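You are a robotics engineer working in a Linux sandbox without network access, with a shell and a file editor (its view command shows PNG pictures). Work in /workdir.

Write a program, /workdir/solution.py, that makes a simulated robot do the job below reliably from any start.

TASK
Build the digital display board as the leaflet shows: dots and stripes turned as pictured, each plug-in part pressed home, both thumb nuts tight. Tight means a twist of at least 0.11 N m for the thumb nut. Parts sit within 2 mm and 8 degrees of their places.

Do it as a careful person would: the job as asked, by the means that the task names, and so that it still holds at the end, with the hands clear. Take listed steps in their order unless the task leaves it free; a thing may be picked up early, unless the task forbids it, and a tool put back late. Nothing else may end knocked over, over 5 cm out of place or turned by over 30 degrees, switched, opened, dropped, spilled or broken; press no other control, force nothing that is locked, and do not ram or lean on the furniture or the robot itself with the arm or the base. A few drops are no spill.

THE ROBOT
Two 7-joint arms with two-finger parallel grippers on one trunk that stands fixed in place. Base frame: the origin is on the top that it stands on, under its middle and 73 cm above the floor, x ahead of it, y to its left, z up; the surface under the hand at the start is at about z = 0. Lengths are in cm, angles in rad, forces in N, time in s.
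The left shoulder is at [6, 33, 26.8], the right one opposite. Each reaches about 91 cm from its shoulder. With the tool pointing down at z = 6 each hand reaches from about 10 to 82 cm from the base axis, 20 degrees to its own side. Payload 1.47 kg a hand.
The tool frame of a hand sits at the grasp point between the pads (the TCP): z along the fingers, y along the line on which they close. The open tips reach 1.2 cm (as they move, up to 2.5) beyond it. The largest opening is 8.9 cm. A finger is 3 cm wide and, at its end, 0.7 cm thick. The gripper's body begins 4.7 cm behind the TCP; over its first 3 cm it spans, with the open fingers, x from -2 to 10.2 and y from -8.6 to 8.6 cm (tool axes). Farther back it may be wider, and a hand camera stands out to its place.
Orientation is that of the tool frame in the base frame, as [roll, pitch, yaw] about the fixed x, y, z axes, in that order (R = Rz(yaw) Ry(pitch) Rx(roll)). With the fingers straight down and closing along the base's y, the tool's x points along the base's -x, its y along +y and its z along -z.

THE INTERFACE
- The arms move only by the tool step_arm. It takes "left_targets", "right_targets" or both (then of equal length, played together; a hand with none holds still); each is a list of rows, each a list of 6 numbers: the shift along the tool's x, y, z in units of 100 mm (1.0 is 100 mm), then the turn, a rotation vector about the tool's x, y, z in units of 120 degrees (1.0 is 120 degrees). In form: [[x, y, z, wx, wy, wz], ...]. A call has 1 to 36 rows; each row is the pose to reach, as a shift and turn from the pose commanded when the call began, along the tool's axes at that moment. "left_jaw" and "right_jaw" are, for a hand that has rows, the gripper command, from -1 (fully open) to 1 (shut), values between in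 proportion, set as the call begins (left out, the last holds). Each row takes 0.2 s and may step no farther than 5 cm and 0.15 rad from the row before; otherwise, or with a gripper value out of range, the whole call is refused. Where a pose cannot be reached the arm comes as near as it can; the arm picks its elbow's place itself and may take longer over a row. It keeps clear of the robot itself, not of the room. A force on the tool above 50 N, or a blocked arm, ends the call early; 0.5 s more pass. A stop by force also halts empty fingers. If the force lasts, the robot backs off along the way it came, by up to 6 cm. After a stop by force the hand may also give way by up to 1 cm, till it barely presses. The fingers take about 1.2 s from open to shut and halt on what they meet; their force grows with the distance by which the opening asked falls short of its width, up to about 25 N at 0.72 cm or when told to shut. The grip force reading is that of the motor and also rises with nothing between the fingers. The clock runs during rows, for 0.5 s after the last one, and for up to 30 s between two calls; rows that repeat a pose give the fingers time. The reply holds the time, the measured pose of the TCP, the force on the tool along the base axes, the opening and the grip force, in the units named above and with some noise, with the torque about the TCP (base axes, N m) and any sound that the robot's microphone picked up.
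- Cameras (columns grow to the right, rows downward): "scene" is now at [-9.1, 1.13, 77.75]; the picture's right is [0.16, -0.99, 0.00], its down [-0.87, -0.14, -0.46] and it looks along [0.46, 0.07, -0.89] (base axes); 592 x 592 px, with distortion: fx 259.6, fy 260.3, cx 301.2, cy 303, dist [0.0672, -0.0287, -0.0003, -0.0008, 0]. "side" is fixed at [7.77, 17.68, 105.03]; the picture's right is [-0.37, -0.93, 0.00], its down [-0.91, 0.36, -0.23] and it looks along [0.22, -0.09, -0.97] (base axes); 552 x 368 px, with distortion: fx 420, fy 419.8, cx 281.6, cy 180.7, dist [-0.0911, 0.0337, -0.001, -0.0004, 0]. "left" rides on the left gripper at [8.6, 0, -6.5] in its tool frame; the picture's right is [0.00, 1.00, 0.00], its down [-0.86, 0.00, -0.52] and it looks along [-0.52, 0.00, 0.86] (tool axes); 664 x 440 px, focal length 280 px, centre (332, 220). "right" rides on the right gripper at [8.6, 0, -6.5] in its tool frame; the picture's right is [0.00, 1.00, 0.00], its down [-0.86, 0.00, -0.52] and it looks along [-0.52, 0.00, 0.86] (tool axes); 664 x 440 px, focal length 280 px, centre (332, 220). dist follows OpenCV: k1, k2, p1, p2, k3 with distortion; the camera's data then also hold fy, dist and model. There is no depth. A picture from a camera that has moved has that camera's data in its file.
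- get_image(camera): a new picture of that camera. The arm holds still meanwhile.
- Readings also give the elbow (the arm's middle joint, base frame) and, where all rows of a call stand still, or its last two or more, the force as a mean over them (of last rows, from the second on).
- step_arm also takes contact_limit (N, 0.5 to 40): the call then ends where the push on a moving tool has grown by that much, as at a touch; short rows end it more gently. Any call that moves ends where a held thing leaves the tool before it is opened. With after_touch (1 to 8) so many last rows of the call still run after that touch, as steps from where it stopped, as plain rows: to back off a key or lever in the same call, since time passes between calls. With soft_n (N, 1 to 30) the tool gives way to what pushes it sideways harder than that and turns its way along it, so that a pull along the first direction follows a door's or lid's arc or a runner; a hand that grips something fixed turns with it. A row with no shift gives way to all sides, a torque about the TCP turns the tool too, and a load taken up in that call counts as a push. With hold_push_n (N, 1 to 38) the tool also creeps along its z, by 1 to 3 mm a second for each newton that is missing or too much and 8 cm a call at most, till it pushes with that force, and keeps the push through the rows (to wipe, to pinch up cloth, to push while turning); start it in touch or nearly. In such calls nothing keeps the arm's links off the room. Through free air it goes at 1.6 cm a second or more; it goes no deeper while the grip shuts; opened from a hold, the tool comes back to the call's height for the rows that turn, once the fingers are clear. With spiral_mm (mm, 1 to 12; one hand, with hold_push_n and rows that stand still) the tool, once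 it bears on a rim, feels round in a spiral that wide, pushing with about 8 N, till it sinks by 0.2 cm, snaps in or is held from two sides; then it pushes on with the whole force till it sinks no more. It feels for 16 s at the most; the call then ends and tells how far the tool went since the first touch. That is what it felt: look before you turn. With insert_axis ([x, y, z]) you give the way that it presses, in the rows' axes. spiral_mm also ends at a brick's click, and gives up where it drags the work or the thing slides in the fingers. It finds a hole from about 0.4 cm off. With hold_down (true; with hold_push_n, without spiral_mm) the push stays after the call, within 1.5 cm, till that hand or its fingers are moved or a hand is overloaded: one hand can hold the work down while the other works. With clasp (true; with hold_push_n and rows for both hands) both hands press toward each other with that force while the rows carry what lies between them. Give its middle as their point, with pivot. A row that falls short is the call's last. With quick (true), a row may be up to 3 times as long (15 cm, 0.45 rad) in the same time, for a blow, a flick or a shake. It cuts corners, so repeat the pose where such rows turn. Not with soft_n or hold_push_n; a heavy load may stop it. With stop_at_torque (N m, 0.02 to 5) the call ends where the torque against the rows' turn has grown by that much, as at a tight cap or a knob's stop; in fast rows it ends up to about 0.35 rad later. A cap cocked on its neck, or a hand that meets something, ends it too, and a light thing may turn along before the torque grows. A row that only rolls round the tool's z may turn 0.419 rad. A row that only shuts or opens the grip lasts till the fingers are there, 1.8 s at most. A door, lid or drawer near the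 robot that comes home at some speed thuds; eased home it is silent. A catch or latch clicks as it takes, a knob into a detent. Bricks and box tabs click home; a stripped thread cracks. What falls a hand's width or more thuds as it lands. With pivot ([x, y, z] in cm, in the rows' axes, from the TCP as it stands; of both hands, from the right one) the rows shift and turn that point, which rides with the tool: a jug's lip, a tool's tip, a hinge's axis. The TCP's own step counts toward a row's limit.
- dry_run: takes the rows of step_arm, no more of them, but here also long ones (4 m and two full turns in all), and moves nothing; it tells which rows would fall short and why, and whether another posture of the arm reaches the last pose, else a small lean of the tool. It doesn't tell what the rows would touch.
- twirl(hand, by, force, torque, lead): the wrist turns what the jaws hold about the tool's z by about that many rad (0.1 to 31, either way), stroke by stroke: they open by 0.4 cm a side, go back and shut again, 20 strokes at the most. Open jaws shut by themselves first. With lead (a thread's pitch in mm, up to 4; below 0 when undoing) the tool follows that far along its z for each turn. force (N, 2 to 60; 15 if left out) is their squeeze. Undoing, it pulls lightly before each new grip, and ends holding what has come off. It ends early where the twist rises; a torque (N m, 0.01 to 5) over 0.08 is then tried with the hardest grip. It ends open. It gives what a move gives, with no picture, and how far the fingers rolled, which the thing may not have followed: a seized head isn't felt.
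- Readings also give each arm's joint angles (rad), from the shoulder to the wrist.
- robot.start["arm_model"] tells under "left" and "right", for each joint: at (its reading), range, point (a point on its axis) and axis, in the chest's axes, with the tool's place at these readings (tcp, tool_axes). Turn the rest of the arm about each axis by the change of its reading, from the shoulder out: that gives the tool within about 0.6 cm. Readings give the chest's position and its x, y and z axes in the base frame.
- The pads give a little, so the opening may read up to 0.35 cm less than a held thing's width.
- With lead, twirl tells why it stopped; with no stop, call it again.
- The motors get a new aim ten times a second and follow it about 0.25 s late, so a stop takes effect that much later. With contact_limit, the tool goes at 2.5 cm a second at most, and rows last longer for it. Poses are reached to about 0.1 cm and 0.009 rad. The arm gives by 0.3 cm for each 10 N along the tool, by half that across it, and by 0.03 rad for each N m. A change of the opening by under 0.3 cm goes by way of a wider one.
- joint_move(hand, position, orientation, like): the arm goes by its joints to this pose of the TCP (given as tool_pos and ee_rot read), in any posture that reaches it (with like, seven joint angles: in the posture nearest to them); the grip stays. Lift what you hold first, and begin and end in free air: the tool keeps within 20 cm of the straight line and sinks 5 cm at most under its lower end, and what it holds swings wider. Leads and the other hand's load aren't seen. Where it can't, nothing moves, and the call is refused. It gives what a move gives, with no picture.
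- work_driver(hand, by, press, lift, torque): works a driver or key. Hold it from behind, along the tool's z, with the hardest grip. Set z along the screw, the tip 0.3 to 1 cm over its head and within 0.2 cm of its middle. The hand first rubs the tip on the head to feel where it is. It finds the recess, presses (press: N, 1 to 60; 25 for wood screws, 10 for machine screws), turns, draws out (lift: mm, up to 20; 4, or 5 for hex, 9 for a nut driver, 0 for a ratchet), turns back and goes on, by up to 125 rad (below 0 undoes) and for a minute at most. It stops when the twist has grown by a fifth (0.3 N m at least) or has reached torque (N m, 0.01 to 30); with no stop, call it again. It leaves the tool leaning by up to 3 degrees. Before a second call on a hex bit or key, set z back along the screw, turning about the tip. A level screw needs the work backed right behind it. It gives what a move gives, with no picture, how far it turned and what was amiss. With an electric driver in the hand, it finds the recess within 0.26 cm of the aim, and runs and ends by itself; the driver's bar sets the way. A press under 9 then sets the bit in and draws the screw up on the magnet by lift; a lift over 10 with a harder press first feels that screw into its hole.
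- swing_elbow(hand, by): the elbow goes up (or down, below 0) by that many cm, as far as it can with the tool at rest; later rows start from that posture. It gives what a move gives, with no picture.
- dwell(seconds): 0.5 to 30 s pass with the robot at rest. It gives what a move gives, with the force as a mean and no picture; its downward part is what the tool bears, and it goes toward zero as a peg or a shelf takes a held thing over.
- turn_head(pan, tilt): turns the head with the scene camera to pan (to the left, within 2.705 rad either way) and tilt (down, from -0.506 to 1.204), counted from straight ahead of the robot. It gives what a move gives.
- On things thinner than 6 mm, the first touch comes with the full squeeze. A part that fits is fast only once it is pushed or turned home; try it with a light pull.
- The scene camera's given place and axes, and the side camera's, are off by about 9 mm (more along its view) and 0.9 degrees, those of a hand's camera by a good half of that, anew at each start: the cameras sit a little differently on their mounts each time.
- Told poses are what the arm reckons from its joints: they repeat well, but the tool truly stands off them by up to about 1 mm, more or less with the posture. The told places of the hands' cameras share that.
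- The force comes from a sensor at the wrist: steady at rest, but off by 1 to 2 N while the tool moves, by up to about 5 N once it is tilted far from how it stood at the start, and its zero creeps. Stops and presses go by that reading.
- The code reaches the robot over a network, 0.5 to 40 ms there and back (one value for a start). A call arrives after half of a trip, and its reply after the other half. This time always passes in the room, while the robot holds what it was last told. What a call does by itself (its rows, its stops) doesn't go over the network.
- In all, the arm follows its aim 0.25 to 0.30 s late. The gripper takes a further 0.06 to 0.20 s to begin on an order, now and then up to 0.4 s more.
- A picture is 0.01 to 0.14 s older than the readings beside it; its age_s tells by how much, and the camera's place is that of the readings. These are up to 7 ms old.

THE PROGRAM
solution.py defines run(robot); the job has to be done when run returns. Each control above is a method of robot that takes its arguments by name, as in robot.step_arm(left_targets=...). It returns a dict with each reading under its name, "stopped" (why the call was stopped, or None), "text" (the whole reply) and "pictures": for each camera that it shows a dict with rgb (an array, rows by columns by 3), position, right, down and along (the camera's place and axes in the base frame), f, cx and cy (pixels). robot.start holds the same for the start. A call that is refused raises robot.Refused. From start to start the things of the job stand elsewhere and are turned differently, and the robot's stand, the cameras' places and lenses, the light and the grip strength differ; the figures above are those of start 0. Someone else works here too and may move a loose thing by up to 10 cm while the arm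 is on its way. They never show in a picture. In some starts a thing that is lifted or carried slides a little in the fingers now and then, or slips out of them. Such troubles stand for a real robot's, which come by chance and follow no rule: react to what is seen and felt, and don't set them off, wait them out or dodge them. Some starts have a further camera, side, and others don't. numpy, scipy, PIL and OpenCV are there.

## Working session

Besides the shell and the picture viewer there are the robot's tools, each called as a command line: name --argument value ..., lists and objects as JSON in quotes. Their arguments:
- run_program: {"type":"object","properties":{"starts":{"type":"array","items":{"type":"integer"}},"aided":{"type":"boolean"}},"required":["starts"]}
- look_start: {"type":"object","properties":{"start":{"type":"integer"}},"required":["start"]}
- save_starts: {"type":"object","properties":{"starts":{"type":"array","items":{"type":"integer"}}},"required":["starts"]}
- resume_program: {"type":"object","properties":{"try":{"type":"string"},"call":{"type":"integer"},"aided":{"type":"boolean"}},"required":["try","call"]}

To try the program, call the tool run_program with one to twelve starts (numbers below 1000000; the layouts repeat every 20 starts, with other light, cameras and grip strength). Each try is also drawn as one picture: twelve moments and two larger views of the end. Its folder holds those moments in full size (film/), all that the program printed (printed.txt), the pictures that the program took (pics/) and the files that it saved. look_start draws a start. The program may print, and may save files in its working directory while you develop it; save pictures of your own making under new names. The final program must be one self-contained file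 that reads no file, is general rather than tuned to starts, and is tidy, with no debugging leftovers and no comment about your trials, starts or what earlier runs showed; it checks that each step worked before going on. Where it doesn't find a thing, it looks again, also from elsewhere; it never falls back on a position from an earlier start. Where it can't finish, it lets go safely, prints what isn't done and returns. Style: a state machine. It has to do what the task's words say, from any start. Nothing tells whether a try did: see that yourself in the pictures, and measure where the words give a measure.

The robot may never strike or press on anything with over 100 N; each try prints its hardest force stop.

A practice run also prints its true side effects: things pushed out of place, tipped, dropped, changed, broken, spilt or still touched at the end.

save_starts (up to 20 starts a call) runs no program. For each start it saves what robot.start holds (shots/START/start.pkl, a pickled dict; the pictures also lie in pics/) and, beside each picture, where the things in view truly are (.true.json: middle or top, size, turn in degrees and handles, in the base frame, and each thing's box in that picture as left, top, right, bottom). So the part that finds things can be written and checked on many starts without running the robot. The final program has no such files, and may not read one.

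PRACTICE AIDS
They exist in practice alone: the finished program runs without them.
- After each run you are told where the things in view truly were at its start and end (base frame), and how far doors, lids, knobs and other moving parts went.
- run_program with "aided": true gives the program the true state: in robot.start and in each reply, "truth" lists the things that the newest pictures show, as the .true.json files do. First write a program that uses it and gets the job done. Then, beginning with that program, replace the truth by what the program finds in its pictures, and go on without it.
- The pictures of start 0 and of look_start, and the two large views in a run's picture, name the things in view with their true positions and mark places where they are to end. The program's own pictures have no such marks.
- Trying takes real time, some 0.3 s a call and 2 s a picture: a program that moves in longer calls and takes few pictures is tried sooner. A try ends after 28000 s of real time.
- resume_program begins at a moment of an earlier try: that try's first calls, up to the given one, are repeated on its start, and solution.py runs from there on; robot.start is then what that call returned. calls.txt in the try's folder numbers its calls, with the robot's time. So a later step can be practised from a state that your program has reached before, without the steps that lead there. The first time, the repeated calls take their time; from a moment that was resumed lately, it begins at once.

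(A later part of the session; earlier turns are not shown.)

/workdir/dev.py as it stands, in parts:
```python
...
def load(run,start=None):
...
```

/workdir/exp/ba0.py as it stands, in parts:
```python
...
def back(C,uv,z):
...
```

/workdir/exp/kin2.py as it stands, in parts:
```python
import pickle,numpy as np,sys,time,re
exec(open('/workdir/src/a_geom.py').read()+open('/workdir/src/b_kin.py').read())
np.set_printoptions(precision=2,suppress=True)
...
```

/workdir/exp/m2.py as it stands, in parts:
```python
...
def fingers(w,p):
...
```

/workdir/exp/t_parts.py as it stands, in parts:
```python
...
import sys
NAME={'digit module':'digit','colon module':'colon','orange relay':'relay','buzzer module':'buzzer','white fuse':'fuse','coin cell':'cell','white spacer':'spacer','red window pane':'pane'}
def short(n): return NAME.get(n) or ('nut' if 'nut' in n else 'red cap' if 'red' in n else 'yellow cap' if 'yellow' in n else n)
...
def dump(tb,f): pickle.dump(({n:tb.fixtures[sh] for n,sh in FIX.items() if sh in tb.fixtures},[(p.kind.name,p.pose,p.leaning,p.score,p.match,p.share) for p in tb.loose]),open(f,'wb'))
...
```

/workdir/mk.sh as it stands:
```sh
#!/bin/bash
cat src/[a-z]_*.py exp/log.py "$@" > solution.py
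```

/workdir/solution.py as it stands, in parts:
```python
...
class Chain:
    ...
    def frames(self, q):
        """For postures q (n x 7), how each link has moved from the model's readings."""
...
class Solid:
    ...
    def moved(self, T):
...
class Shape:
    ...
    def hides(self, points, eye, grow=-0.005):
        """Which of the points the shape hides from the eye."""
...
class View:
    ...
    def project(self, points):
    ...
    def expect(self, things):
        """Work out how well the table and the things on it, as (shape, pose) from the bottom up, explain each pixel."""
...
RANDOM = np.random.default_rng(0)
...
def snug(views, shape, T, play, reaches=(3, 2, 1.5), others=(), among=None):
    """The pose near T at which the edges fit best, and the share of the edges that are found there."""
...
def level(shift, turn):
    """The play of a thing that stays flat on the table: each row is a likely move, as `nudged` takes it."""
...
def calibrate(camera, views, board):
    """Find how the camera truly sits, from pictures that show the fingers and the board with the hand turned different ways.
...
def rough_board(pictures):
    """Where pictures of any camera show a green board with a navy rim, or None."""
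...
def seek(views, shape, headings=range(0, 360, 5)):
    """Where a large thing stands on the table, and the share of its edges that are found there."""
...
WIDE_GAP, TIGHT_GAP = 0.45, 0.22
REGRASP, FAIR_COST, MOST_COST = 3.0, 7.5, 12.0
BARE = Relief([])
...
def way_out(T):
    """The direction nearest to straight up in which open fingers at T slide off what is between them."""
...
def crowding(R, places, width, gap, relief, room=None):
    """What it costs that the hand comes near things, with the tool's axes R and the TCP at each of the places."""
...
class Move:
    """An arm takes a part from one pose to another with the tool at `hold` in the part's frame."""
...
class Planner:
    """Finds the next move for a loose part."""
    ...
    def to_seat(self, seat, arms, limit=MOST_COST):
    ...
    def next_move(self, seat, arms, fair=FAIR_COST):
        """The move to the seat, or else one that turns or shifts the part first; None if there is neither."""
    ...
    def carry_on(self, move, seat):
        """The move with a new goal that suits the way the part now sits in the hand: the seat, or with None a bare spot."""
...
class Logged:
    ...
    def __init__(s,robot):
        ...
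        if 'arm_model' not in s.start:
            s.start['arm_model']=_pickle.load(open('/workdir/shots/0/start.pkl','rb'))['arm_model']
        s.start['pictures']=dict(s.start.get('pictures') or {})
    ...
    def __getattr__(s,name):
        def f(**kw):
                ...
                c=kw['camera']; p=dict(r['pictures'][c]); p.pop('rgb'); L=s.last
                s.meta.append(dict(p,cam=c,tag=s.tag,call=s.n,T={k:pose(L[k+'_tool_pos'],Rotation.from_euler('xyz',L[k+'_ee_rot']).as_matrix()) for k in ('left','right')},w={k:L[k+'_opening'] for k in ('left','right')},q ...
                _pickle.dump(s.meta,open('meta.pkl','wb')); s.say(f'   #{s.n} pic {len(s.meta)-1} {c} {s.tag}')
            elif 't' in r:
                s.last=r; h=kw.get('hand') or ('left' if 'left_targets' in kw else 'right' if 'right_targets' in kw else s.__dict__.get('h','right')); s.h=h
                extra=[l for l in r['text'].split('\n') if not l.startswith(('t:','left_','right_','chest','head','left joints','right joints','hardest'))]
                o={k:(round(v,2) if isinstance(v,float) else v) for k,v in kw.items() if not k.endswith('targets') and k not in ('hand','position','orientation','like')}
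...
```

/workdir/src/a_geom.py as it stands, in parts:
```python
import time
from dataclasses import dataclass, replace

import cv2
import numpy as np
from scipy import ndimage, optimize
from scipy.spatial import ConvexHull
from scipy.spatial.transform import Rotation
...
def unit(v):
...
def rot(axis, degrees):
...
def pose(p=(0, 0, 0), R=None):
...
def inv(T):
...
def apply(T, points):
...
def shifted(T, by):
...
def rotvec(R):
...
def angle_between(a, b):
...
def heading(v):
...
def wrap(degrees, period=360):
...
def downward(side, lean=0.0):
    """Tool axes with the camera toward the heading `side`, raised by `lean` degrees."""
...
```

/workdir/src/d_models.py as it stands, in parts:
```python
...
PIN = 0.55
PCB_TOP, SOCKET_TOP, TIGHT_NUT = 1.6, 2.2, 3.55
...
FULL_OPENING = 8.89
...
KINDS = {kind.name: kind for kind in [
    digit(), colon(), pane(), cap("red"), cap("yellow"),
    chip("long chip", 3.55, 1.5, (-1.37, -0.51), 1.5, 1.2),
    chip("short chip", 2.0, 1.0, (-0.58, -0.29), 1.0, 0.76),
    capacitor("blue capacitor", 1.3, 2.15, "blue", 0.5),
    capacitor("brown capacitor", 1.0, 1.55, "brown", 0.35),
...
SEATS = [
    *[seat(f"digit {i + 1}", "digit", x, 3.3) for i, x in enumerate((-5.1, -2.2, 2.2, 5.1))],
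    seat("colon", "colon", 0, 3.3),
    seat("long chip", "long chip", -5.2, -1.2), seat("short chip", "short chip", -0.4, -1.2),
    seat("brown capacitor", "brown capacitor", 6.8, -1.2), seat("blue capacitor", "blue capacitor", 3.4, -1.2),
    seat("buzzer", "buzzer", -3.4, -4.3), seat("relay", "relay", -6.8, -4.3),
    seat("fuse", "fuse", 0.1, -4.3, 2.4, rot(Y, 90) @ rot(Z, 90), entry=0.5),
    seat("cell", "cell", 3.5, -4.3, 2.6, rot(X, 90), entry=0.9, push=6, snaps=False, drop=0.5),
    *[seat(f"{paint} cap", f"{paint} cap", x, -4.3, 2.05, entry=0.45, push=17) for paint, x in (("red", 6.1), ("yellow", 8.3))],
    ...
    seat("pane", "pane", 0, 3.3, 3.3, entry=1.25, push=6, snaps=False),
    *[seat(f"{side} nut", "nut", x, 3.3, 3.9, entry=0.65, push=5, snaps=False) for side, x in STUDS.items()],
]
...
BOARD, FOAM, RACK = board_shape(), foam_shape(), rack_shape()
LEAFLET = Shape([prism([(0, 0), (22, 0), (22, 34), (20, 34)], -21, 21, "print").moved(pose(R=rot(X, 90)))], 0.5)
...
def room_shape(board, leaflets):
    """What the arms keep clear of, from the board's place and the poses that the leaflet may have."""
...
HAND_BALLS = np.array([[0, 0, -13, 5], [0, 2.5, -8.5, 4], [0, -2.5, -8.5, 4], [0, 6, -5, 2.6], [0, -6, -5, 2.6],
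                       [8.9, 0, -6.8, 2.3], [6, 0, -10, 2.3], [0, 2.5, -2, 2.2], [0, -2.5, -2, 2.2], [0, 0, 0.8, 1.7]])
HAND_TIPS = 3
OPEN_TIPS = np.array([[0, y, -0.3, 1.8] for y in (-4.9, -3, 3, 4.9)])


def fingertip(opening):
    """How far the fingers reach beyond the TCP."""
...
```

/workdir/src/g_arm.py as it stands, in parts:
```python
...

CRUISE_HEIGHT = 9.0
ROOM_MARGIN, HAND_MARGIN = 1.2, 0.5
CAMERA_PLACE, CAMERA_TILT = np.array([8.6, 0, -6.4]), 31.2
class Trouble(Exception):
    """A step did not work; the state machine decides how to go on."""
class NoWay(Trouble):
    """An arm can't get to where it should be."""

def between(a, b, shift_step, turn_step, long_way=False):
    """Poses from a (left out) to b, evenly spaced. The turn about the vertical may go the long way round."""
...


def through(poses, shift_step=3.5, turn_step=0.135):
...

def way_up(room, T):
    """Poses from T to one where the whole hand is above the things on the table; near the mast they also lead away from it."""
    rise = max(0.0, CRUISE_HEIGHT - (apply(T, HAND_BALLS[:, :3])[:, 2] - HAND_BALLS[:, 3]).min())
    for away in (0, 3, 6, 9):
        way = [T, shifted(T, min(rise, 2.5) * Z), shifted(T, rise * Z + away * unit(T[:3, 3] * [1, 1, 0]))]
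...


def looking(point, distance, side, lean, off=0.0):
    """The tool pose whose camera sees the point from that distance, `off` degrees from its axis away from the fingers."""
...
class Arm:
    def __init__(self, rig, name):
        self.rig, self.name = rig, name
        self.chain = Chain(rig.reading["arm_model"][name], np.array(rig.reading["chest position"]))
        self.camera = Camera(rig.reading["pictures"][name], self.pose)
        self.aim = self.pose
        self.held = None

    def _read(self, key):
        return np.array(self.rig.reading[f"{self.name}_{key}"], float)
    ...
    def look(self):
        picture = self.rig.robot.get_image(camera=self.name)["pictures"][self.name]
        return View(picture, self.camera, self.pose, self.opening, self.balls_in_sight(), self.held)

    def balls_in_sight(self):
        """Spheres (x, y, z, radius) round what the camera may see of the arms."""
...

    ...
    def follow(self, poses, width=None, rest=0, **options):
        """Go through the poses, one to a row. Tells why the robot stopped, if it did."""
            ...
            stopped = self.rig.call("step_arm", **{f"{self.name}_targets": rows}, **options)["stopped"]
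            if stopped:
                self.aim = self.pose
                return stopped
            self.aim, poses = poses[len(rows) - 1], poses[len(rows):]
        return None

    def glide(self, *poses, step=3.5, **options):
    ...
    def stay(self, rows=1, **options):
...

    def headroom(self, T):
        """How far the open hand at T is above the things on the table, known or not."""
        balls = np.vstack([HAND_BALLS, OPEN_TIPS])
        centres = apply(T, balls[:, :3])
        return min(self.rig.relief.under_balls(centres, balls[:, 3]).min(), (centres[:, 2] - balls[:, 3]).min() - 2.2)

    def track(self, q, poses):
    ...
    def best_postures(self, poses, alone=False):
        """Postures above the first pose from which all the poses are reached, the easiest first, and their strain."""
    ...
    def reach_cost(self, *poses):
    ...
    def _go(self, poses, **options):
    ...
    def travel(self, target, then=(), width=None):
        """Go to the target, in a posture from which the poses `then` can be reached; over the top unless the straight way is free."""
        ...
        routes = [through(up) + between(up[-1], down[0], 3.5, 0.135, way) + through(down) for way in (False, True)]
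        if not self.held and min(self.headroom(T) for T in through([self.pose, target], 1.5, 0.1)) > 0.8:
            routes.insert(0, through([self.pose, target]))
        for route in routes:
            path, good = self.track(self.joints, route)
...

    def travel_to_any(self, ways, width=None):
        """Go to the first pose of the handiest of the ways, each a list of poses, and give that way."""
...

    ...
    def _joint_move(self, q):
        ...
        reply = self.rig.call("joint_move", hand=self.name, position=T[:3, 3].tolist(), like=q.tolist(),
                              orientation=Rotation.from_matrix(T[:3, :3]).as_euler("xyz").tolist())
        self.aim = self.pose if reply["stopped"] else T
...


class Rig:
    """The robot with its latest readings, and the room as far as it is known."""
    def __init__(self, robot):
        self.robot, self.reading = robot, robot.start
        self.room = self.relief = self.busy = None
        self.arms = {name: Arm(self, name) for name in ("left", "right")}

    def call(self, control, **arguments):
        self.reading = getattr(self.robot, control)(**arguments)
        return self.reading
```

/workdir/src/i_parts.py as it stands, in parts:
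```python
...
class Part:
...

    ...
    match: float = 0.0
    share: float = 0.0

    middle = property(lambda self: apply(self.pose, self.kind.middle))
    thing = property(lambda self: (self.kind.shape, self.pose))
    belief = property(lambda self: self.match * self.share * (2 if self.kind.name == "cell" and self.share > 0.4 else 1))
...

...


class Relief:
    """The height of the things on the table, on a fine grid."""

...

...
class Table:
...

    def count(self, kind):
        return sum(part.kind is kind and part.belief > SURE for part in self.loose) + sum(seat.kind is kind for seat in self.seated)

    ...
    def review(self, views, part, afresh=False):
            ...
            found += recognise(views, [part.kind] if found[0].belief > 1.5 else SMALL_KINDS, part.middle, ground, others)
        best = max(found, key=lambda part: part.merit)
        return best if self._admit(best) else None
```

View /workdir/v/m.png

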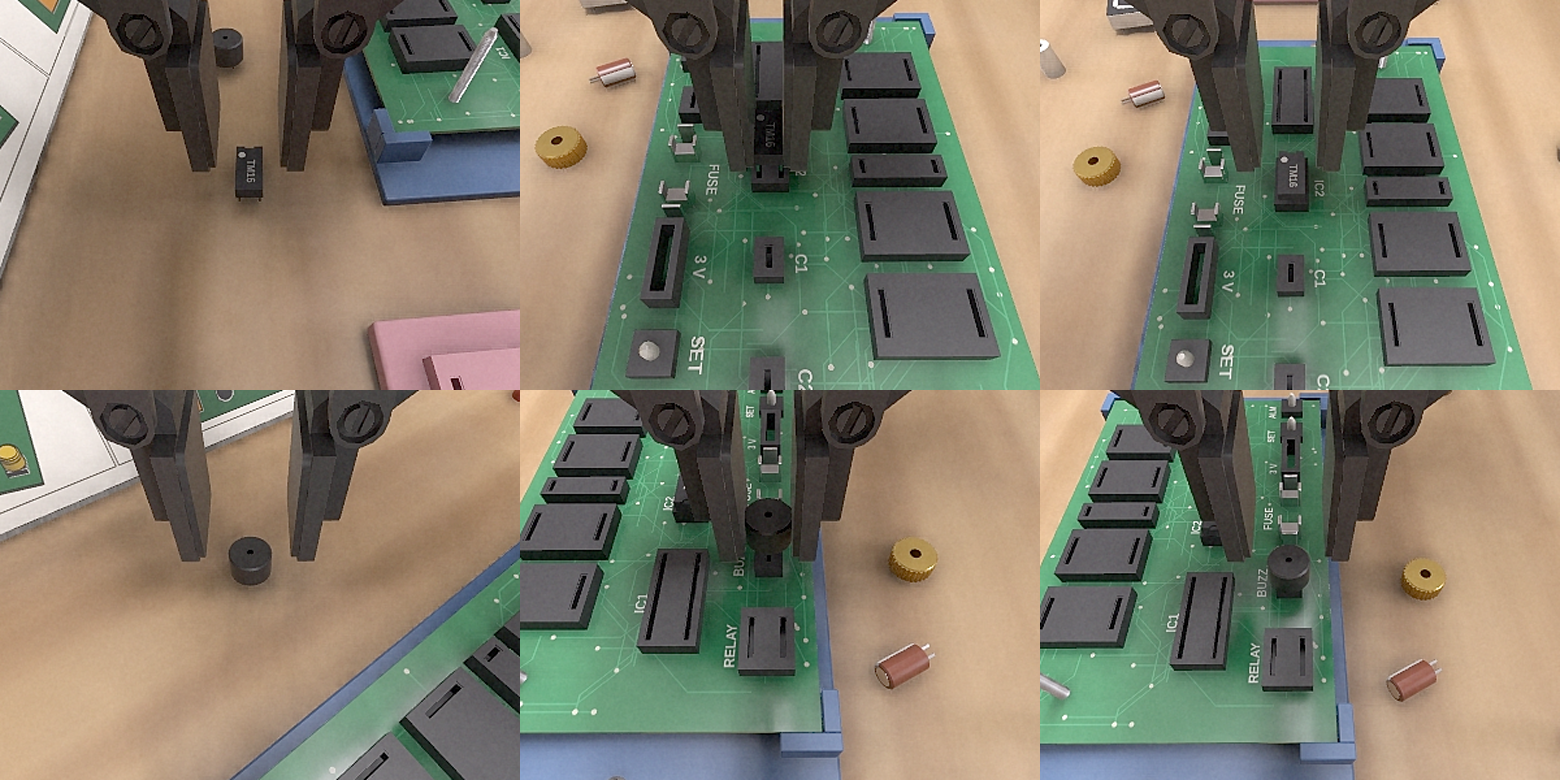

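```bash
cd /workdir && python3 - <<'EOF'
import re
p='src/g_arm.py'; s=open(p).read()
s=s.replace('''CRUISE_HEIGHT = 9.0
''','''TALLEST, CRUISE_HEIGHT = 4.9, 8.5
''')
s=s.replace('''def way_up(room, T):
    """Poses from T to one where the whole hand is above the things on the table; near the mast they also lead away from it."""
    rise = max(0.0, CRUISE_HEIGHT - (apply(T, HAND_BALLS[:, :3])[:, 2] - HAND_BALLS[:, 3]).min())
''','''def lowest(T, balls=HAND_BALLS):
    return (apply(T, balls[:, :3])[:, 2] - balls[:, 3]).min()


def way_up(room, T, height=CRUISE_HEIGHT):
    """Poses from T to one where the whole hand is above that height; near the mast they also lead away from it."""
    rise = max(0.0, height - lowest(T))
''')
s=s.replace('''    def headroom(self, T):
        """How far the open hand at T is above the things on the table, known or not."""
        balls = np.vstack([HAND_BALLS, OPEN_TIPS])
        centres = apply(T, balls[:, :3])
        return min(self.rig.relief.under_balls(centres, balls[:, 3]).min(), (centres[:, 2] - balls[:, 3]).min() - 2.2)
''','''    def headroom(self, T, width=None):
        """How far the hand at T, with what it holds, is above anything that may stand on the table."""
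        tips = [(x, y, fingertip(w)) for w in (self.opening, self.opening if width is None else width)
                for x in (-1.6, 1.6) for y in (-w / 2 - 0.7, w / 2 + 0.7)]
        if self.held:
            tips += list(apply(self.held[1], self.held[0].shape.corners))
        return min(apply(T, tips)[:, 2].min(), lowest(T, HAND_BALLS[:-HAND_TIPS])) - TALLEST
''')
s=s.replace('''        if not self.held and min(self.headroom(T) for T in through([self.pose, target], 1.5, 0.1)) > 0.8:
            routes.insert(0, through([self.pose, target]))
''','''        if min(self.headroom(T, width) for T in through([self.pose, self.pose, target], 1.5, 0.1)) > -0.15:
            routes.insert(0, through([self.pose, target]))
''')
s=s.replace('''    def travel_to_any(self, ways, width=None):''','''    def approach(self, target, then=(), width=None):
        """Go to a pose among the things on the table; the last stretch is slow and ends at a touch."""
        way = way_up(self.rig.room, target, lowest(target) - self.headroom(target, width))[::-1]
        self.travel(way[0], [*way[1:], *then], width)
        if way[0][2, 3] > target[2, 3] + 0.02:
            self._go(through(way, 0.5), contact_limit=6, rest=1)

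    def travel_to_any(self, ways, width=None):''')
open(p,'w').write(s)
p='src/d_models.py'; s=open(p).read()
s=s.replace('''OPEN_TIPS = np.array([[0, y, -0.3, 1.8] for y in (-4.9, -3, 3, 4.9)])
''','')
s=s.replace("push=6, snaps","push=4, snaps").replace("push=5, snaps","push=4, snaps")
open(p,'w').write(s)
EOF
cat > src/k_hand.py <<'EOF'

# ----------------------------------------------------------------------------
# What a hand does with a part
# ----------------------------------------------------------------------------

HOVER, GIVE = 2.2, 0.035  # how far above a part the hand checks its aim; how far the arm gives for each newton
PROBES = [(0, 0), (0.2, 0), (-0.2, 0), (0, 0.18), (0, -0.18), (0.4, 0), (-0.4, 0)]


def viewpoints(arm, point, side, height, lean, slant, width):
    """Two tool poses whose camera sees a point from about that height, `slant` degrees off the vertical."""
    T = looking(point, (height - point[2]) / np.cos(np.radians(slant)), side, lean, CAMERA_TILT - lean - slant)
    T = shifted(T, max(0, -arm.headroom(T, width)) * Z)
    return [shifted(T, way * 4.5 * T[:3, 1]) for way in (1, -1)]


def look_at(arm, point, side=None, close=True):
    """Two views of what lies round a point, taken from the given side if that can be done."""
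    styles = [(12.5, 0, 14), (14, 12, 0), (17, 25, -20)] if close else [(21, 22, 3), (21, 30, -25)]
    width = FULL_OPENING if close else 0
    trials = [(styles[0], [side])] * (side is not None) + [(style, range(0, 360, 30)) for style in styles]
    for style, sides in trials:
        pairs = [viewpoints(arm, point, side, *style, width) for side in sides]
        try:
            way = arm.travel_to_any([sorted(pair, key=lambda T: np.linalg.norm(T[:3, 3] - arm.aim[:3, 3])) for pair in pairs], width)
        except NoWay:
            continue
        first = arm.look()
        arm.travel(way[1])
        return [first, arm.look()]
    raise NoWay(f"the {arm.name} camera can't get a view of {point.round(0)}")


def holds(arm, width):
    return width - min(0.35, 0.6 * width) < arm.opening < width + 0.15


def sink(arm, start, depth, force):
    """Go straight down from a pose, slowly where things may meet, till the depth or the force is reached. Tells if it snapped."""
    steps, step = [0.0], 0.08 if force > 6 else 0.06
    while steps[-1] < depth:
        steps.append(min(depth, steps[-1] + (0.25 if 0.9 < steps[-1] < depth - 1 else step)))
    stopped = arm.follow([shifted(start, -down * Z) for down in steps[1:]], contact_limit=force, rest=1)
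    if arm.held and not holds(arm, arm.held_width):
        raise Slipped(arm)
    return stopped, "snap" in arm.rig.heard()


def let_go(arm, gap=TIGHT_GAP, rise=2.5):
    """Ease off, open the fingers a little and draw them back."""
    if np.linalg.norm(arm.pose[:3, 3] - arm.aim[:3, 3]) > 0.1:
        arm.follow([arm.pose])
    arm.held = None
    arm.stay(2, width=arm.opening + 2 * gap)
    arm.glide(shifted(arm.aim, 1.2 * way_out(arm.aim)), shifted(arm.aim, rise * way_out(arm.aim)), step=0.7, rest=1)


def pin_turn(view, kind, T):
    """By how many degrees a round part with two pins is turned from the pose T, and how plainly its pins show."""
    turns = np.arange(-90, 90, 4)
    grey = np.log(view.rgb.astype(np.float32).sum(2) + 24)
    eye = view.eye[:3, 3]
    scores = []
    for turn in turns:
        place = T @ pose(R=rot(Z, turn))
        points = np.array([(*pin.corners.mean(0)[:2], z) for pin in kind.pins for z in np.linspace(0.05, PIN, 8)])
        points = points[~kind.body.hides(points, apply(inv(place), eye), 0.03)]
        pixels = view.project(apply(place, points))[:, None] + np.array([[-2.6, 0], [0, 0], [2.6, 0]])
        left, middle, right = cv2.remap(grey, pixels.astype(np.float32), None, cv2.INTER_LINEAR).T if len(points) else np.zeros((3, 1))
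        scores.append(np.sum(np.abs(middle - (left + right) / 2) - np.abs(left - right) / 2))
    return turns[np.argmax(scores)], max(scores)
EOF
cat > src/l_job.py <<'EOF'

# ----------------------------------------------------------------------------
# The job, as a state machine
# ----------------------------------------------------------------------------

MOST_SETBACKS, MOST_MOVES = 10, 12
NUT_TORQUE, THREAD_PITCH = 0.16, 0.07


class State(Enum):
    FIND_BOARD = auto()
    CALIBRATE = auto()
    SURVEY = auto()
    CHOOSE = auto()
    SEARCH = auto()
    INSPECT = auto()
    PLAN = auto()
    PICK = auto()
    SET_DOWN = auto()
    SEAT = auto()
    VERIFY = auto()
    PRESS = auto()
    TIGHTEN = auto()
    FINAL_CHECK = auto()
    RECOVER = auto()
    FINISH = auto()
    DONE = auto()


class Job:
    """Each state is the method of its name, which does one step, checks it and gives the next state."""

    def __init__(self, robot):
        self.rig = Rig(robot)
        self.arms = list(self.rig.arms.values())
        self.table = None
        self.board_views = {}
        self.seat = self.part = self.move = None
        self.views, self.hints = [], []
        self.setbacks = self.moves = 0
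        self.snapped = False
        self.tight = set()

    def run(self, state=State.FIND_BOARD):
        while state is not State.DONE:
            state = self.step(state)

    def step(self, state):
        try:
            return getattr(self, f"on_{state.name.lower()}")()
        except (Trouble, self.rig.robot.Refused) as trouble:
            print(f"{self.seat.label if self.seat else 'setting up'}: {trouble}")
            self.setbacks += 1
            if isinstance(trouble, Slipped):
                self.hints.append(trouble.place)
            if state is State.FINISH:
                return State.DONE
            return State.RECOVER if self.setbacks < MOST_SETBACKS else State.FINISH

    # -- helpers

    def park(self, arm):
        y = min(39, self.table.board[1, 3] + 38) if arm.name == "left" else -42
        arm.travel_to_any([[pose([x, y, 26], downward(side))] for x in (26, 30) for side in (-30, 0, 30)], width=1)

    def use(self, arm):
        """Only one arm at a time is out over the table."""
        if self.rig.busy is arm.other:
            self.park(arm.other)
        self.rig.busy = arm
        return arm

    def look_at(self, point, arm=None, side=None, close=True):
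        """Views of a point by the given arm, or else by the handier one."""
        def distance(candidate):
            return np.linalg.norm(point - candidate.chain.shoulder) - 12 * (candidate is self.rig.busy)

        arm = arm or min(self.arms, key=distance)
        try:
            return look_at(self.use(arm), point, side, close)
        except NoWay:
            return look_at(self.use(arm.other), point, None, close)

    def update_room(self):
        board = self.table.board[:3, 3]
        anywhere = [pose([board[0] + 14, y, 0]) for y in (-42, 0, 42)]
        self.rig.room = room_shape(board, [self.table.fixtures[LEAFLET]] if LEAFLET in self.table.fixtures else anywhere)
        self.rig.relief = self.table.relief()

    def place_of(self, seat):
        return self.table.board @ seat.place

    def check_board(self, views):
        if self.table.adjust_fixture(BOARD, views) < 0.3 and not self.table.follow_fixture(BOARD, views):
            self.hints.append(None)
            raise Trouble("the board is not where it was")

    # -- getting to know the table

    def on_find_board(self):
        board = rough_board(self.rig.robot.start["pictures"].values())
        for pan, tilt in ((0, 1.0), (0.6, 1.0), (-0.6, 1.0), (0, 0.6)):
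            if board is None:
                self.rig.call("turn_head", pan=pan, tilt=tilt)
                board = rough_board([self.rig.robot.get_image(camera="scene")["pictures"]["scene"]])
        if board is None:
            raise Trouble("the board is not in sight")
        self.table = Table(board)
        self.update_room()
        self.rig.busy = self.rig.arms["right"]
        return State.CALIBRATE

    def on_calibrate(self):
        """Learn how a hand's camera sits, from four sides over the board."""
        arm = self.use(next(arm for arm in self.arms if arm not in self.board_views))
        place = self.table.board[:3, 3] + 10.5 * Z
        postures = arm.best_postures([pose(place, downward(0))])[0]
        if not len(postures):
            raise NoWay(f"the {arm.name} arm does not reach the board")
        sense = np.sign(arm.chain.frames(postures[:1])[0, 6, 2, :3] @ arm.chain.axes[6])
        sides = sorted(np.arange(0, 360, 90) + 35 * self.setbacks, key=lambda side: wrap(np.degrees(postures[0, 6]) + sense * side))
        views = []
        for side in sides:
            with suppress(NoWay):
                arm.travel(pose(place, downward(side)), width=FULL_OPENING * (side != sides[-1]))
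                arm.stay(2)
                views.append(arm.look())
        board, share = calibrate(arm.camera, views, self.table.board) if len(views) > 2 else (None, 0)
        if share < 0.45:
            arm.camera.error = np.eye(4)
            raise Trouble(f"the {arm.name} camera does not make out the board")
        self.table.fixtures[BOARD] = board
        self.board_views[arm] = views + self.sweep(arm)
        return State.SURVEY if len(self.board_views) == 2 else State.CALIBRATE

    def sweep(self, arm):
        """Views of the arm's half of the table."""
        x, y = self.table.board[:2, 3] + RANDOM.uniform(-3, 3, 2) * (self.seat is not None)
        views = []
        for ahead, aside in ((11, 7), (11, 22), (11, 37), (-11, 37), (-11, 22), (-11, 7)):
            point = [max(17, x + ahead), y + (aside if arm.name == "left" else -aside), 0]
            with suppress(NoWay):
                arm.travel_to_any([[looking(point, 22, side, 25, 6)] for side in (-120, -90, -60, 60, 90, 120)], width=0)
                views.append(arm.look())
        return views

    def on_survey(self):
        """Map the whole table anew."""
        views = []
        for arm in sorted(self.arms, key=lambda arm: arm is not self.rig.busy):
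            views += self.board_views[arm] or self.sweep(self.use(arm))
            self.board_views[arm] = []
        self.table.map(views)
        self.update_room()
        return State.CHOOSE

    # -- finding the next part

    def on_choose(self):
        seat = next((seat for seat in SEATS if seat not in self.table.seated or (seat.kind.name == "nut" and seat not in self.tight)), None)
        if seat is not self.seat:
            self.seat, self.setbacks, self.moves = seat, 0, 0
        if seat is None:
            return State.FINAL_CHECK
        if seat in self.table.seated:
            return State.TIGHTEN
        parts = [part for part in self.table.loose if part.kind is seat.kind]
        parts = [part for part in parts if part.belief > SURE] or parts
        if not parts or self.hints:
            return State.SEARCH
        self.update_room()
        moves = [Planner(self.rig, self.table, part).to_seat(seat, self.arms) for part in parts]
        self.part, self.move = min(zip(parts, moves), key=lambda pair: pair[1].cost if pair[1] else MOST_COST + 1 / pair[0].belief)
        return State.INSPECT

    def on_search(self):
        """Look where something went missing, then closer at doubtful parts, then everywhere."""
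        if self.hints:
            point = self.hints.pop()
            if point is None:
                return State.SURVEY
            views = self.look_at(point * [1, 1, 0], close=False)
            self.table.remap(views, point, 14)
            return State.CHOOSE
        doubtful = self.table.doubtful()
        if doubtful:
            self.part, self.move = doubtful[0], None
            return State.INSPECT
        self.hints.append(None)
        self.setbacks += 2
        raise Trouble(f"no {self.seat.kind.name} is in sight")

    def on_inspect(self):
        """Look closely at the part and at what lies next to it."""
        table, point = self.table, self.part.middle
        side = heading((self.move.start @ self.move.hold)[:3, 0]) if self.move else None
        self.views = self.look_at(point, self.move and self.move.arm, side)
        for shape, _ in around(table.fixtures.items(), point, 2):
            if shape is not LEAFLET:
                table.adjust_fixture(shape, self.views)
        neighbours = [part for part in table.loose if part is not self.part and np.linalg.norm(part.middle - point) < 4.5]
        self.part = table.review(self.views, self.part, afresh=True)
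        if not self.part:
            self.hints.append(point)
            raise Trouble("the part is not where it was seen")
        for part in neighbours:
            table.review(self.views, part)
        table.find_parts(self.views, plan_round(point, 5, 5))
        return State.PLAN if self.part.kind is self.seat.kind else State.CHOOSE

    def on_plan(self):
        """Find a way to the seat; failing that, make room."""
        self.update_room()
        self.moves += 1
        if self.moves > MOST_MOVES:
            return State.FINISH
        self.move = Planner(self.rig, self.table, self.part).next_move(self.seat, self.arms, FAIR_COST + 3 * (self.moves - 1))
        if self.move:
            return State.PICK
        points = np.array([self.part.middle, self.place_of(self.seat)[:3, 3]])
        gaps = {part: part.kind.shape.distance(apply(inv(part.pose), points)).min() for part in self.table.loose if part is not self.part}
        for part in sorted(gaps, key=gaps.get):
            self.move = gaps[part] < 4 and Planner(self.rig, self.table, part).aside(self.arms)
            if self.move:
                self.part = part
                return State.PICK
        raise Trouble("there is no way to take hold of the part")

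    # -- moving it

    def on_pick(self):
        move, kind, arm = self.move, self.part.kind, self.use(self.move.arm)
        grasp = move.start @ move.hold
        arm.approach(shifted(grasp, HOVER * way_out(grasp)), [grasp], move.width + 2 * move.gap)
        view = arm.look()
        start = self.table.track(self.part, move.start, view, [other for other in self.views if other.camera is view.camera])
        if start is None:
            self.setbacks += 1
            return State.INSPECT if self.setbacks < MOST_SETBACKS else State.FINISH
        grasp = start @ move.hold
        arm.glide(shifted(grasp, 1.5 * way_out(grasp)), grasp, step=0.3, rest=1, contact_limit=4)
        if np.linalg.norm(arm.pose[:3, 3] - grasp[:3, 3]) > 0.3:
            raise Trouble("the fingers met something on their way down")
        arm.stay(2, width=0)
        if not holds(arm, move.width):
            raise Trouble(f"the fingers shut to {arm.opening:.1f} cm instead of {move.width:.1f}")
        move.hold = move.hold @ pose((inv(grasp) @ arm.pose)[:3, 3] * [1, 0, 1])
        arm.held, arm.held_width = (kind, inv(move.hold)), move.width
        self.table.loose.remove(self.part)
        arm.glide(shifted(arm.aim, 1.0 * Z), shifted(arm.aim, 2.5 * Z), step=0.5)
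        if kind.name == "buzzer" and start[2, 2] > 0.9:
            arm.rise()
            turn, plain = pin_turn(arm.look(), kind, arm.pose @ inv(move.hold))
            note("pins", turn, round(plain, 2))
            if plain > 0.3 and abs(turn) > 8:
                move.hold = pose(R=rot(Z, -turn)) @ move.hold
                arm.held = kind, inv(move.hold)
                self.move = Planner(self.rig, self.table, self.part).carry_on(move, self.seat)
                if not self.move:
                    self.move = move
                    raise Trouble("the pins point the wrong way for this grip")
        return State.SEAT if self.move.seats else State.SET_DOWN

    def on_set_down(self):
        move, arm, kind = self.move, self.move.arm, self.part.kind
        T = move.goal @ move.hold
        arm.approach(shifted(T, 0.5 * Z), [T])
        drop = apply(move.goal, kind.shape.corners)[:, 2].min()
        sink(arm, arm.aim, 0.5 + 0.1 * (drop < 0.1), 2)
        self.table.loose.append(replace(self.part, pose=shifted(move.goal, -drop * Z), leaning=False, inspected=False))
        let_go(arm, WIDE_GAP)
        return State.CHOOSE

    def on_seat(self):
        """Lower the part into its seat; if it stands on the rim, feel for the seat a little to each side."""
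        move, arm, seat = self.move, self.move.arm, self.seat
        tool = inv(self.table.board) @ move.goal @ move.hold
        lift = max(0.0, (apply(inv(self.table.board) @ move.goal, seat.kind.middle) - apply(seat.place, seat.kind.middle))[2])
        above = seat.entry - lift + 0.3
        arm.approach(shifted(self.table.board @ tool, (above + 0.3) * Z), [self.table.board @ tool])
        self.check_board([arm.look()])
        home = self.table.board @ tool
        across = unit(home[:3, 1] * [1, 1, 0])
        for ahead, aside in PROBES:
            start = shifted(home, above * Z + ahead * np.cross(across, Z) + aside * across)
            arm.glide(shifted(arm.aim, max(0, start[2, 3] - arm.aim[2, 3]) * Z), start, step=0.3, rest=1)
            _, self.snapped = sink(arm, start, above + (0 if lift > 0.1 else 0.15 + GIVE * seat.push), seat.push)
            short = arm.pose[2, 3] - home[2, 3]
            note("push", ahead, aside, round(short, 2), self.snapped)
            if self.snapped or short < max(0.2, above - (0.65 if seat.snaps else 0.6)):
                self.table.loose.append(replace(self.part, pose=self.place_of(seat), leaning=True))
                self.part = self.table.loose[-1]
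                let_go(arm)
                return State.VERIFY
        raise Trouble("the part does not go in")

    def on_verify(self):
        seat, arm = self.seat, self.rig.busy
        views = [arm.look()]
        self.table.loose.remove(self.part)
        self.check_board(views)
        if not self.table.shows(views, seat.kind, self.place_of(seat)) or seat.snaps != self.snapped:
            views = self.look_at(apply(self.place_of(seat), seat.kind.middle), arm)
            self.check_board(views)
            self.table.loose.append(self.part)
            self.part = self.table.review(views, self.part)
            if not self.part:
                self.hints.append(self.place_of(seat)[:3, 3])
                raise Trouble("the part is not in its seat")
            shift, turn = misfit(self.part, self.place_of(seat))
            note("misfit", shift.round(2), round(turn), round(self.part.belief, 1))
            if self.part.kind is not seat.kind or np.hypot(*shift[:2]) > 0.25 or turn > 15:
                raise Trouble("the part lies askew")
            if shift[2] > 0.18 and not self.snapped:
                return State.PRESS
            self.table.loose.remove(self.part)
        self.table.seated[seat] = seat.place
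        return State.CHOOSE

    def on_press(self):
        """Push a part that stands proud home with the shut fingertips."""
        self.setbacks += 1
        if self.setbacks > MOST_SETBACKS / 2:
            raise Trouble("the part does not go home")
        arm, seat, relief = self.rig.busy, self.seat, self.table.relief(without=[self.part])
        top = np.r_[self.part.middle[:2], apply(self.place_of(seat), seat.kind.shape.corners)[:, 2].max() + fingertip(0)]
        tools = [pose(top, downward(side)) for side in range(0, 360, 30)]
        costs = [crowding(T[:3, :3], [top], 0, 0, relief, self.rig.room)[0] + arm.reach_cost(T) for T in tools]
        if not np.isfinite(min(costs)):
            raise NoWay("there is no room to press the part")
        T, above = tools[np.argmin(costs)], seat.entry + 0.4
        arm.approach(shifted(T, above * Z), [T], 0)
        force = seat.push + 4
        _, self.snapped = sink(arm, arm.aim, above + 0.15 + GIVE * force, force)
        arm.glide(shifted(arm.aim, 2.5 * Z), width=2.5, rest=1)
        self.part.pose = self.place_of(seat)
        return State.VERIFY

    def on_tighten(self):
        """Turn a nut down until the twist at the wrist rises to the torque asked for."""
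        seat, table, kind = self.seat, self.table, self.seat.kind
        width, foot = kind.size[0], table.seated[seat][2, 3]

        def tool(R):
            return pose(self.place_of(seat)[:3, 3] * [1, 1, 0] + (foot + 0.17 + fingertip(width)) * Z, R)

        options = [(arm.reach_cost(tool(downward(side))) + (arm is not self.rig.busy), arm, side) for arm in self.arms for side in range(0, 360, 45)]
        _, arm, side = min(options, key=lambda option: option[0])
        self.use(arm).approach(shifted(tool(downward(side)), HOVER * Z), [tool(downward(side))], width + 1.0)
        self.check_board([arm.look()])
        for _ in range(5):
            T = tool(downward(heading(arm.pose[:3, 0])))
            arm.glide(T, step=0.3, rest=1, contact_limit=5)
            if np.linalg.norm(arm.pose[:3, 3] - T[:3, 3]) > 0.3:
                raise Trouble("the fingers met something beside the nut")
            reply = self.rig.call("twirl", hand=arm.name, by=31, lead=10 * THREAD_PITCH, torque=NUT_TORQUE)
            arm.aim = arm.pose
            rolled = re.search(r"fingers rolled: (-?[\d.]+)", reply["text"])
            foot = max(TIGHT_NUT, foot - (abs(float(rolled[1])) if rolled else 0) * THREAD_PITCH / (2 * np.pi))
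            table.seated[seat] = shifted(seat.place, (foot - seat.place[2, 3]) * Z)
            if reply["stopped"]:
                break
        arm.glide(shifted(arm.aim, 3 * Z), step=0.7, rest=1)
        views = [arm.look()]
        self.check_board(views)
        down = shifted(seat.place, (TIGHT_NUT - seat.place[2, 3]) * Z)
        del table.seated[seat]
        seen = table.shows(views, kind, table.board @ down)
        table.seated[seat] = down if seen else shifted(seat.place, (foot - seat.place[2, 3]) * Z)
        if "torque" not in (reply["stopped"] or "") or not seen:
            raise Trouble(f"the nut is not tight yet ({reply['stopped']})")
        self.tight.add(seat)
        return State.CHOOSE

    def on_final_check(self):
        return State.FINISH

    # -- when something goes wrong, and at the end

    def on_recover(self):
        """Put down what is held and get clear, then take stock."""
        arm = self.rig.busy
        if arm and arm.held and holds(arm, arm.held_width):
            self.move = Planner(self.rig, self.table, self.part).carry_on(self.move, None)
            if self.move:
                return State.SET_DOWN
            self.hints.append(arm.pose[:3, 3])
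        if arm:
            arm.aim = arm.pose
            if arm.held or arm.headroom(arm.pose) < -0.2:
                let_go(arm, rise=1.5)
            arm.rise()
        return State.FIND_BOARD if not self.table else State.CALIBRATE if len(self.board_views) < 2 else State.CHOOSE

    def on_finish(self):
        left = [seat.label for seat in SEATS if not self.table or seat not in self.table.seated or (seat.kind.name == "nut" and seat not in self.tight)]
        print("Not done: " + ", ".join(left) if left else "The board is built.")
        arm = self.rig.busy
        if arm and self.on_recover() is State.SET_DOWN:
            self.on_set_down()
        if arm:
            self.park(arm)
        return State.DONE


def note(*words):
    pass


def run(robot):
    cv2.setNumThreads(1)
    Job(robot).run()
EOF
python3 - <<'EOF'
p='/workdir/src/a_geom.py'; s=open(p).read()
s=s.replace('''import time
from dataclasses import dataclass, replace
''','''import re
from contextlib import suppress
from dataclasses import dataclass, replace
from enum import Enum, auto
''').replace("from scipy import ndimage, optimize\n","")
open(p,'w').write(s)
p='/workdir/src/g_arm.py'; s=open(p).read()
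s=s.replace('''def between(a, b,''','''class Slipped(Trouble):
    """A part has left the fingers."""

    def __init__(self, arm):
        super().__init__("the part slipped out of the fingers")
        self.place = arm.pose[:3, 3]


def between(a, b,''',1)
s=s.replace('''        self.held = None

''','''        self.held, self.held_width = None, 0.0

''',1)
s=s.replace('''            if stopped:
                self.aim = self.pose
                return stopped
            self.aim, poses = poses[len(rows) - 1], poses[len(rows):]
        return None
''','''            self.aim, poses = self.pose if stopped else poses[len(rows) - 1], poses[len(rows):]
            if self.held and not self.holds(self.held_width):
                raise Slipped(self)
            if stopped:
                return stopped
        return None
''')
s=s.replace('''    def balls_in_sight(self):''','''    def holds(self, width):
        return width - min(0.35, 0.6 * width) < self.opening < width + 0.15

    def balls_in_sight(self):''')
s=s.replace('''        self.reading = getattr(self.robot, control)(**arguments)
        return self.reading
''','''        self.reading = getattr(self.robot, control)(**arguments)
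        self.snaps += bool(re.search(r"heard:.*snap", self.reading["text"]))
        return self.reading
''').replace('''        self.room = self.relief = self.busy = None
''','''        self.room = self.relief = self.busy = None
        self.snaps = 0
''')
open(p,'w').write(s)
p='/workdir/src/k_hand.py'; s=open(p).read()
s=s.replace('''def holds(arm, width):
    return width - min(0.35, 0.6 * width) < arm.opening < width + 0.15


''','')
s=s.replace('''    stopped = arm.follow([shifted(start, -down * Z) for down in steps[1:]], contact_limit=force, rest=1)
    if arm.held and not holds(arm, arm.held_width):
        raise Slipped(arm)
    return stopped, "snap" in arm.rig.heard()
''','''    snaps = arm.rig.snaps
    arm.follow([shifted(start, -down * Z) for down in steps[1:]], contact_limit=force, rest=1)
    return arm.rig.snaps > snaps
''')
open(p,'w').write(s)
p='/workdir/src/l_job.py'; s=open(p).read()
s=s.replace("_, self.snapped = sink","self.snapped = sink").replace("holds(arm, move.width)","arm.holds(move.width)").replace("holds(arm, arm.held_width)","arm.holds(arm.held_width)")
open(p,'w').write(s)

p='/workdir/src/i_parts.py'; s=open(p).read()
s=s.replace('''    share: float = 0.0

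''','''    share: float = 0.0
    inspected: bool = False

''',1)
s=s.replace('''class Relief:''','''def misfit(part, place):
    """How far a part's middle is from where it would be at a place, and by how many degrees it is turned from it."""
    kind = part.kind
    turn = min(np.linalg.norm(rotvec((inv(place @ T) @ part.pose)[:3, :3])) for T in kind.same)
    if kind.name == "buzzer" or kind.spins > 2:
        turn = min(turn, np.radians(min(angle_between((place @ T)[:3, 2], part.pose[:3, 2]) for T in kind.same)))
    return part.middle - apply(place, kind.middle), np.degrees(turn)


class Relief:''',1)
s=s.replace('''    def count(self, kind):''','''    def follow_fixture(self, shape, views):
        """Find a fixture that has been moved."""
        T = self.fixtures.pop(shape)
        for view in views:
            view.expect(list(self.fixtures.items()))
        found, share = seek(views, shape)
        self.fixtures[shape] = found if share > 0.4 else T
        note("follow", share)
        return share > 0.4

    def map(self, views):
        """Find all the things anew."""
        self.loose = []
        if self.adjust_fixture(BOARD, best_views(views, self.board[:3, 3], 6, 4)) < 0.3:
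            self.follow_fixture(BOARD, views)
        self.find_fixtures(views)
        self.find_at_home(views)
        for least in (1.2, 0.5):
            if self.missing():
                self.find_parts(views, plan_round(self.board[:3, 3], 30, 48), least)

    def remap(self, views, point, radius):
        """Find anew the parts round a point."""
        for least in (1.2, 0.5):
            if self.missing():
                self.find_parts(views, plan_round(point, radius, radius), least)

    def doubtful(self):
        """The parts not yet seen from close by that may be taken for what they are not."""
        def spare(kind):
            return self.count(kind) > sum(seat.kind is kind for seat in SEATS)

        return sorted((part for part in self.loose if not part.inspected and (part.belief < SURE or spare(part.kind))), key=lambda part: part.belief)

    def count(self, kind):''',1)
s=s.replace('''        best = max(found, key=lambda part: part.merit)
        return best if self._admit(best) else None
''','''        best = max(found, key=lambda part: part.merit)
        best.inspected = afresh
        if best.kind.name == "buzzer" and min(best.pose[2, 2], part.pose[2, 2]) > 0.97:  # its pins are hidden
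            best.pose = best.pose @ pose(R=rot(Z, heading(part.pose[:3, 0]) - heading(best.pose[:3, 0])))
        note("review", part.kind.name, "->", best.kind.name, best.middle.round(2), f"up {best.pose[2, 2]:.2f} yaw {heading(best.pose[:3, 0]):.0f} m {best.match:.1f} s {best.share:.2f} l {best.leaning:d}",
             "moved", (best.middle - part.middle).round(2))
        return best if self._admit(best) else None

    def _sighting(self, views, kind, T, play, others):
        T, share = snug(views, kind.body, T, play, (4, 3, 2, 1.5), others)
        return weighed(views, kind, T, False, share)

    def track(self, part, T, view, earlier):
        """Where a part is that was last seen at T, from a new view and earlier ones; None if it has moved."""
        self.loose.remove(part)
        self._expect([view])
        others = around(self.things(), part.middle, 2 + part.kind.body.radius)
        self.loose.append(part)
        seen = self._sighting([view], part.kind, T, level(0.12, 0.02), others)
        note("track", (seen.pose - T)[:3, 3].round(2), f"m {seen.match:.1f} s {seen.share:.2f}")
        if seen.match < 0.3 or seen.share < 0.3:
            return None
        if earlier:
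            return snug([view, *earlier], part.kind.body, seen.pose, np.vstack([level(0.05, 0.02), 0.03 * np.eye(6)[2]]), (2, 1.5), others)[0]
        return seen.pose

    def shows(self, views, kind, T):
        """Whether the views show a part of that kind at the pose T."""
        self._expect(views)
        seen = self._sighting(views, kind, T, level(0.06, 0.02), around(self.things(), T[:3, 3], 2 + kind.body.radius))
        note("shows", (seen.pose - T)[:3, 3].round(2), f"m {seen.match:.1f} s {seen.share:.2f}")
        return seen.match > 0.3 and seen.share > 0.45 and np.linalg.norm((seen.pose - T)[:3, 3]) < 0.15
''')
open(p,'w').write(s)
EOF
cat > exp/log.py <<'EOF'

import pickle as _pickle, time as _time, io as _io, os as _os, traceback as _tb, builtins as _b
_LOG=[None]
def note(*a):
    with open('log.txt','a') as f: _b.print('  .',*a,file=f)
def print(*a,**k):
    _b.print(*a,**k)
    with open('log.txt','a') as f: _b.print('!!',*a,file=f)
_SHORT={'digit module':'digit','colon module':'colon','orange relay':'relay','buzzer module':'buzzer','white fuse':'fuse','coin cell':'cell','white spacer':'spacer','red window pane':'pane'}
class Logged:
    """dev only: logs every call, keeps the data of every picture"""
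    def __init__(s,robot):
        s._r=robot; s.start=dict(robot.start)
        if 'arm_model' not in s.start:
            s.start['arm_model']=_pickle.load(open('/workdir/shots/0/start.pkl','rb'))['arm_model']
        s.start['pictures']=dict(s.start.get('pictures') or {})
        for k in ('left','right'):
            if k not in s.start['pictures']: s.start['pictures'][k]=robot.get_image(camera=k)['pictures'][k]
        _pickle.dump({k:v for k,v in s.start.items()},open('start.pkl','wb'))
        s.Refused=robot.Refused; s.meta=[]; s.last=robot.start; s.tag=''; s.n=0; s.job=None
    def say(s,*a):
        with open('log.txt','a') as f: _b.print(*a,file=f)
    def __getattr__(s,name):
        def f(**kw):
            try: r=getattr(s._r,name)(**kw)
            except s.Refused as e:
                s.say('   REFUSED',name,e); raise
            s.n+=1
            if name=='get_image':
                c=kw['camera']; p=dict(r['pictures'][c]); p.pop('rgb'); L=s.last; a=s.job and s.job.rig.arms.get(c)
                s.meta.append(dict(p,cam=c,tag=s.tag,call=s.n,T={k:pose(L[k+'_tool_pos'],Rotation.from_euler('xyz',L[k+'_ee_rot']).as_matrix()) for k in ('left','right')},w={k:L[k+'_opening'] for k in ('left','right')},q={k:L[k+'_joint angles'] for k in ('left','right')},truth=r.get('truth'),
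                    held=a and a.held and (a.held[0].name,a.held[1]),state=s.state))
                _pickle.dump(s.meta,open('meta.pkl','wb')); s.say(f'   #{s.n} pic {len(s.meta)-1} {c}')
            elif 't' in r:
                s.last=r; h=kw.get('hand') or ('left' if 'left_targets' in kw else 'right' if 'right_targets' in kw else s.__dict__.get('h','right')); s.h=h
                extra=[l for l in r['text'].split('\n') if not l.startswith(('t:','left_','right_','chest','head','left joints','right joints','hardest'))]
                o=' '.join(f"{k.split('_')[-1][:3]}={round(v,2) if isinstance(v,float) else v}" for k,v in kw.items() if not k.endswith('targets') and k not in ('hand','position','orientation','like'))
                st=(r['stopped'] or '').replace('; the commanded pose is now the measured one','').replace(f' ({h} hand)','').replace('stopped in ','')
                s.say(f"   #{s.n} {r['t']:.0f} {name[:2]} {h[0]}{len(kw.get(h+'_targets',[]))} {o} p={r[h+'_tool_pos']} F={r[h+'_ft_force']} w={r[h+'_opening']}".replace(', ',','),st,' | '.join(x for x in extra if x!=r['stopped'] and not x.startswith('stopped')))
            return r
        return f
def _named():
    d={'BOARD':BOARD,'FOAM':FOAM,'RACK':RACK,'LEAFLET':LEAFLET,'BARE':BARE}
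    d.update({'K'+k:v for k,v in KINDS.items()}); d.update({'S'+x.label:x for x in SEATS}); return d
def _save(job,state,f):
    """the job's state as plain data"""
    t=job.table; names={id(v):k for k,v in _named().items()}
    P=lambda p:(p.kind.name,p.pose,p.leaning,p.score,p.match,p.share,p.inspected)
    m=job.move
    _pickle.dump(dict(state=state.name,fix={names[id(k)]:v for k,v in t.fixtures.items()},loose=[P(p) for p in t.loose],seated={k.label:v for k,v in t.seated.items()},
        cam={a.name:(a.camera.error,a.camera.casts,a.camera.told_mount,a.aim,a.held and (a.held[0].name,a.held[1]),a.held_width) for a in job.arms},busy=job.rig.busy.name,seat=job.seat and job.seat.label,
        part=job.part and P(job.part),part_i=t.loose.index(job.part) if job.part in t.loose else None,move=m and dict(vars(m),arm=m.arm.name),hints=job.hints,setbacks=job.setbacks,moves=job.moves,snapped=job.snapped,
        tight=[x.label for x in job.tight],reading={k:v for k,v in job.rig.reading.items() if k not in ('pictures','truth')}),open(f,'wb'))
def _restore(job,f):
    d=_pickle.load(open(f,'rb')); N=_named(); t=job.table=Table(d['fix']['BOARD']); t.fixtures={N[k]:v for k,v in d['fix'].items()}
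    P=lambda p:Part(KINDS[p[0]],*p[1:])
    t.loose=[P(p) for p in d['loose']]; t.seated={N['S'+k]:v for k,v in d['seated'].items()}
    for a in job.arms:
        a.camera.error,a.camera.casts,a.camera.told_mount,a.aim,h,a.held_width=d['cam'][a.name]; a.held=h and (KINDS[h[0]],h[1]); job.board_views[a]=[]
    job.rig.busy=job.rig.arms[d['busy']]; job.seat=d['seat'] and N['S'+d['seat']]
    job.part=t.loose[d['part_i']] if d['part_i'] is not None else d['part'] and P(d['part'])
    job.move=d['move'] and Move(**dict(d['move'],arm=job.rig.arms[d['move']['arm']]))
    job.hints,job.setbacks,job.moves,job.snapped=d['hints'],d['setbacks'],d['moves'],d['snapped']; job.tight={N['S'+k] for k in d['tight']}
    job.update_room(); return State[d['state']],d
def _leans(T): R=T[:3,:3]; return f'{heading(R[:,0]):.0f}/{np.degrees(np.arctan2(R[2,0],-R[2,2])):.0f}/{np.degrees(np.arcsin(R[2,1])):.0f}'
RESUME=None; STOP_AFTER=None
def run(robot):
    cv2.setNumThreads(1); _os.makedirs('st',exist_ok=True)
    rb=Logged(robot); job=rb.job=Job(rb); state=State.FIND_BOARD; k=0; cpu={}
    if RESUME: state,_=_restore(job,RESUME)
    while state is not State.DONE:
        rb.state=k; rb.tag=f"{state.name} {job.seat.label if job.seat else ''}"; m=job.move
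        if job.table and len(job.board_views)==2: _save(job,state,f'st/{k}.pkl')
        rb.say(f'[{k}] call {rb.n} {rb.tag}',f'{m.arm.name} cost {m.cost:.1f} w {m.width:.1f} gap {m.gap} {_leans(m.start@m.hold)} > {_leans(m.goal@m.hold)} seats={m.seats} at {m.start[:3,3].round(1)}' if state is State.PICK else '')
        t=_time.process_time(); name=state.name
        try: state=job.step(state)
        except Exception:
            print('CRASH in',rb.tag,_tb.format_exc()[-700:]); break
        cpu[name]=cpu.get(name,0)+_time.process_time()-t; k+=1
        if STOP_AFTER and state is State.CHOOSE and any(x.label==STOP_AFTER for x in job.table.seated): break
    rb.say('cpu',{k:round(v) for k,v in cpu.items()})
    _b.print('t',rb.last['t'],'pics',len(rb.meta),'cpu',round(sum(cpu.values())))
EOF
cat > lib.py <<'EOF'
# dev: loads the sources into the caller's namespace
import glob as _g, os as _o, time
for _f in sorted(_g.glob('/workdir/src/[a-z]_*.py')):
    exec(compile(open(_f).read(),_f,'exec'))
np.set_printoptions(precision=3,suppress=True,linewidth=170)
from show import montage
EOF
echo "STOP_AFTER='digit 2'" > exp/o.py; ./mk.sh exp/o.py; python3 -c "import solution" && python3 -m pyflakes solution.py 2>/dev/null | head
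```

```text
(no output)
```

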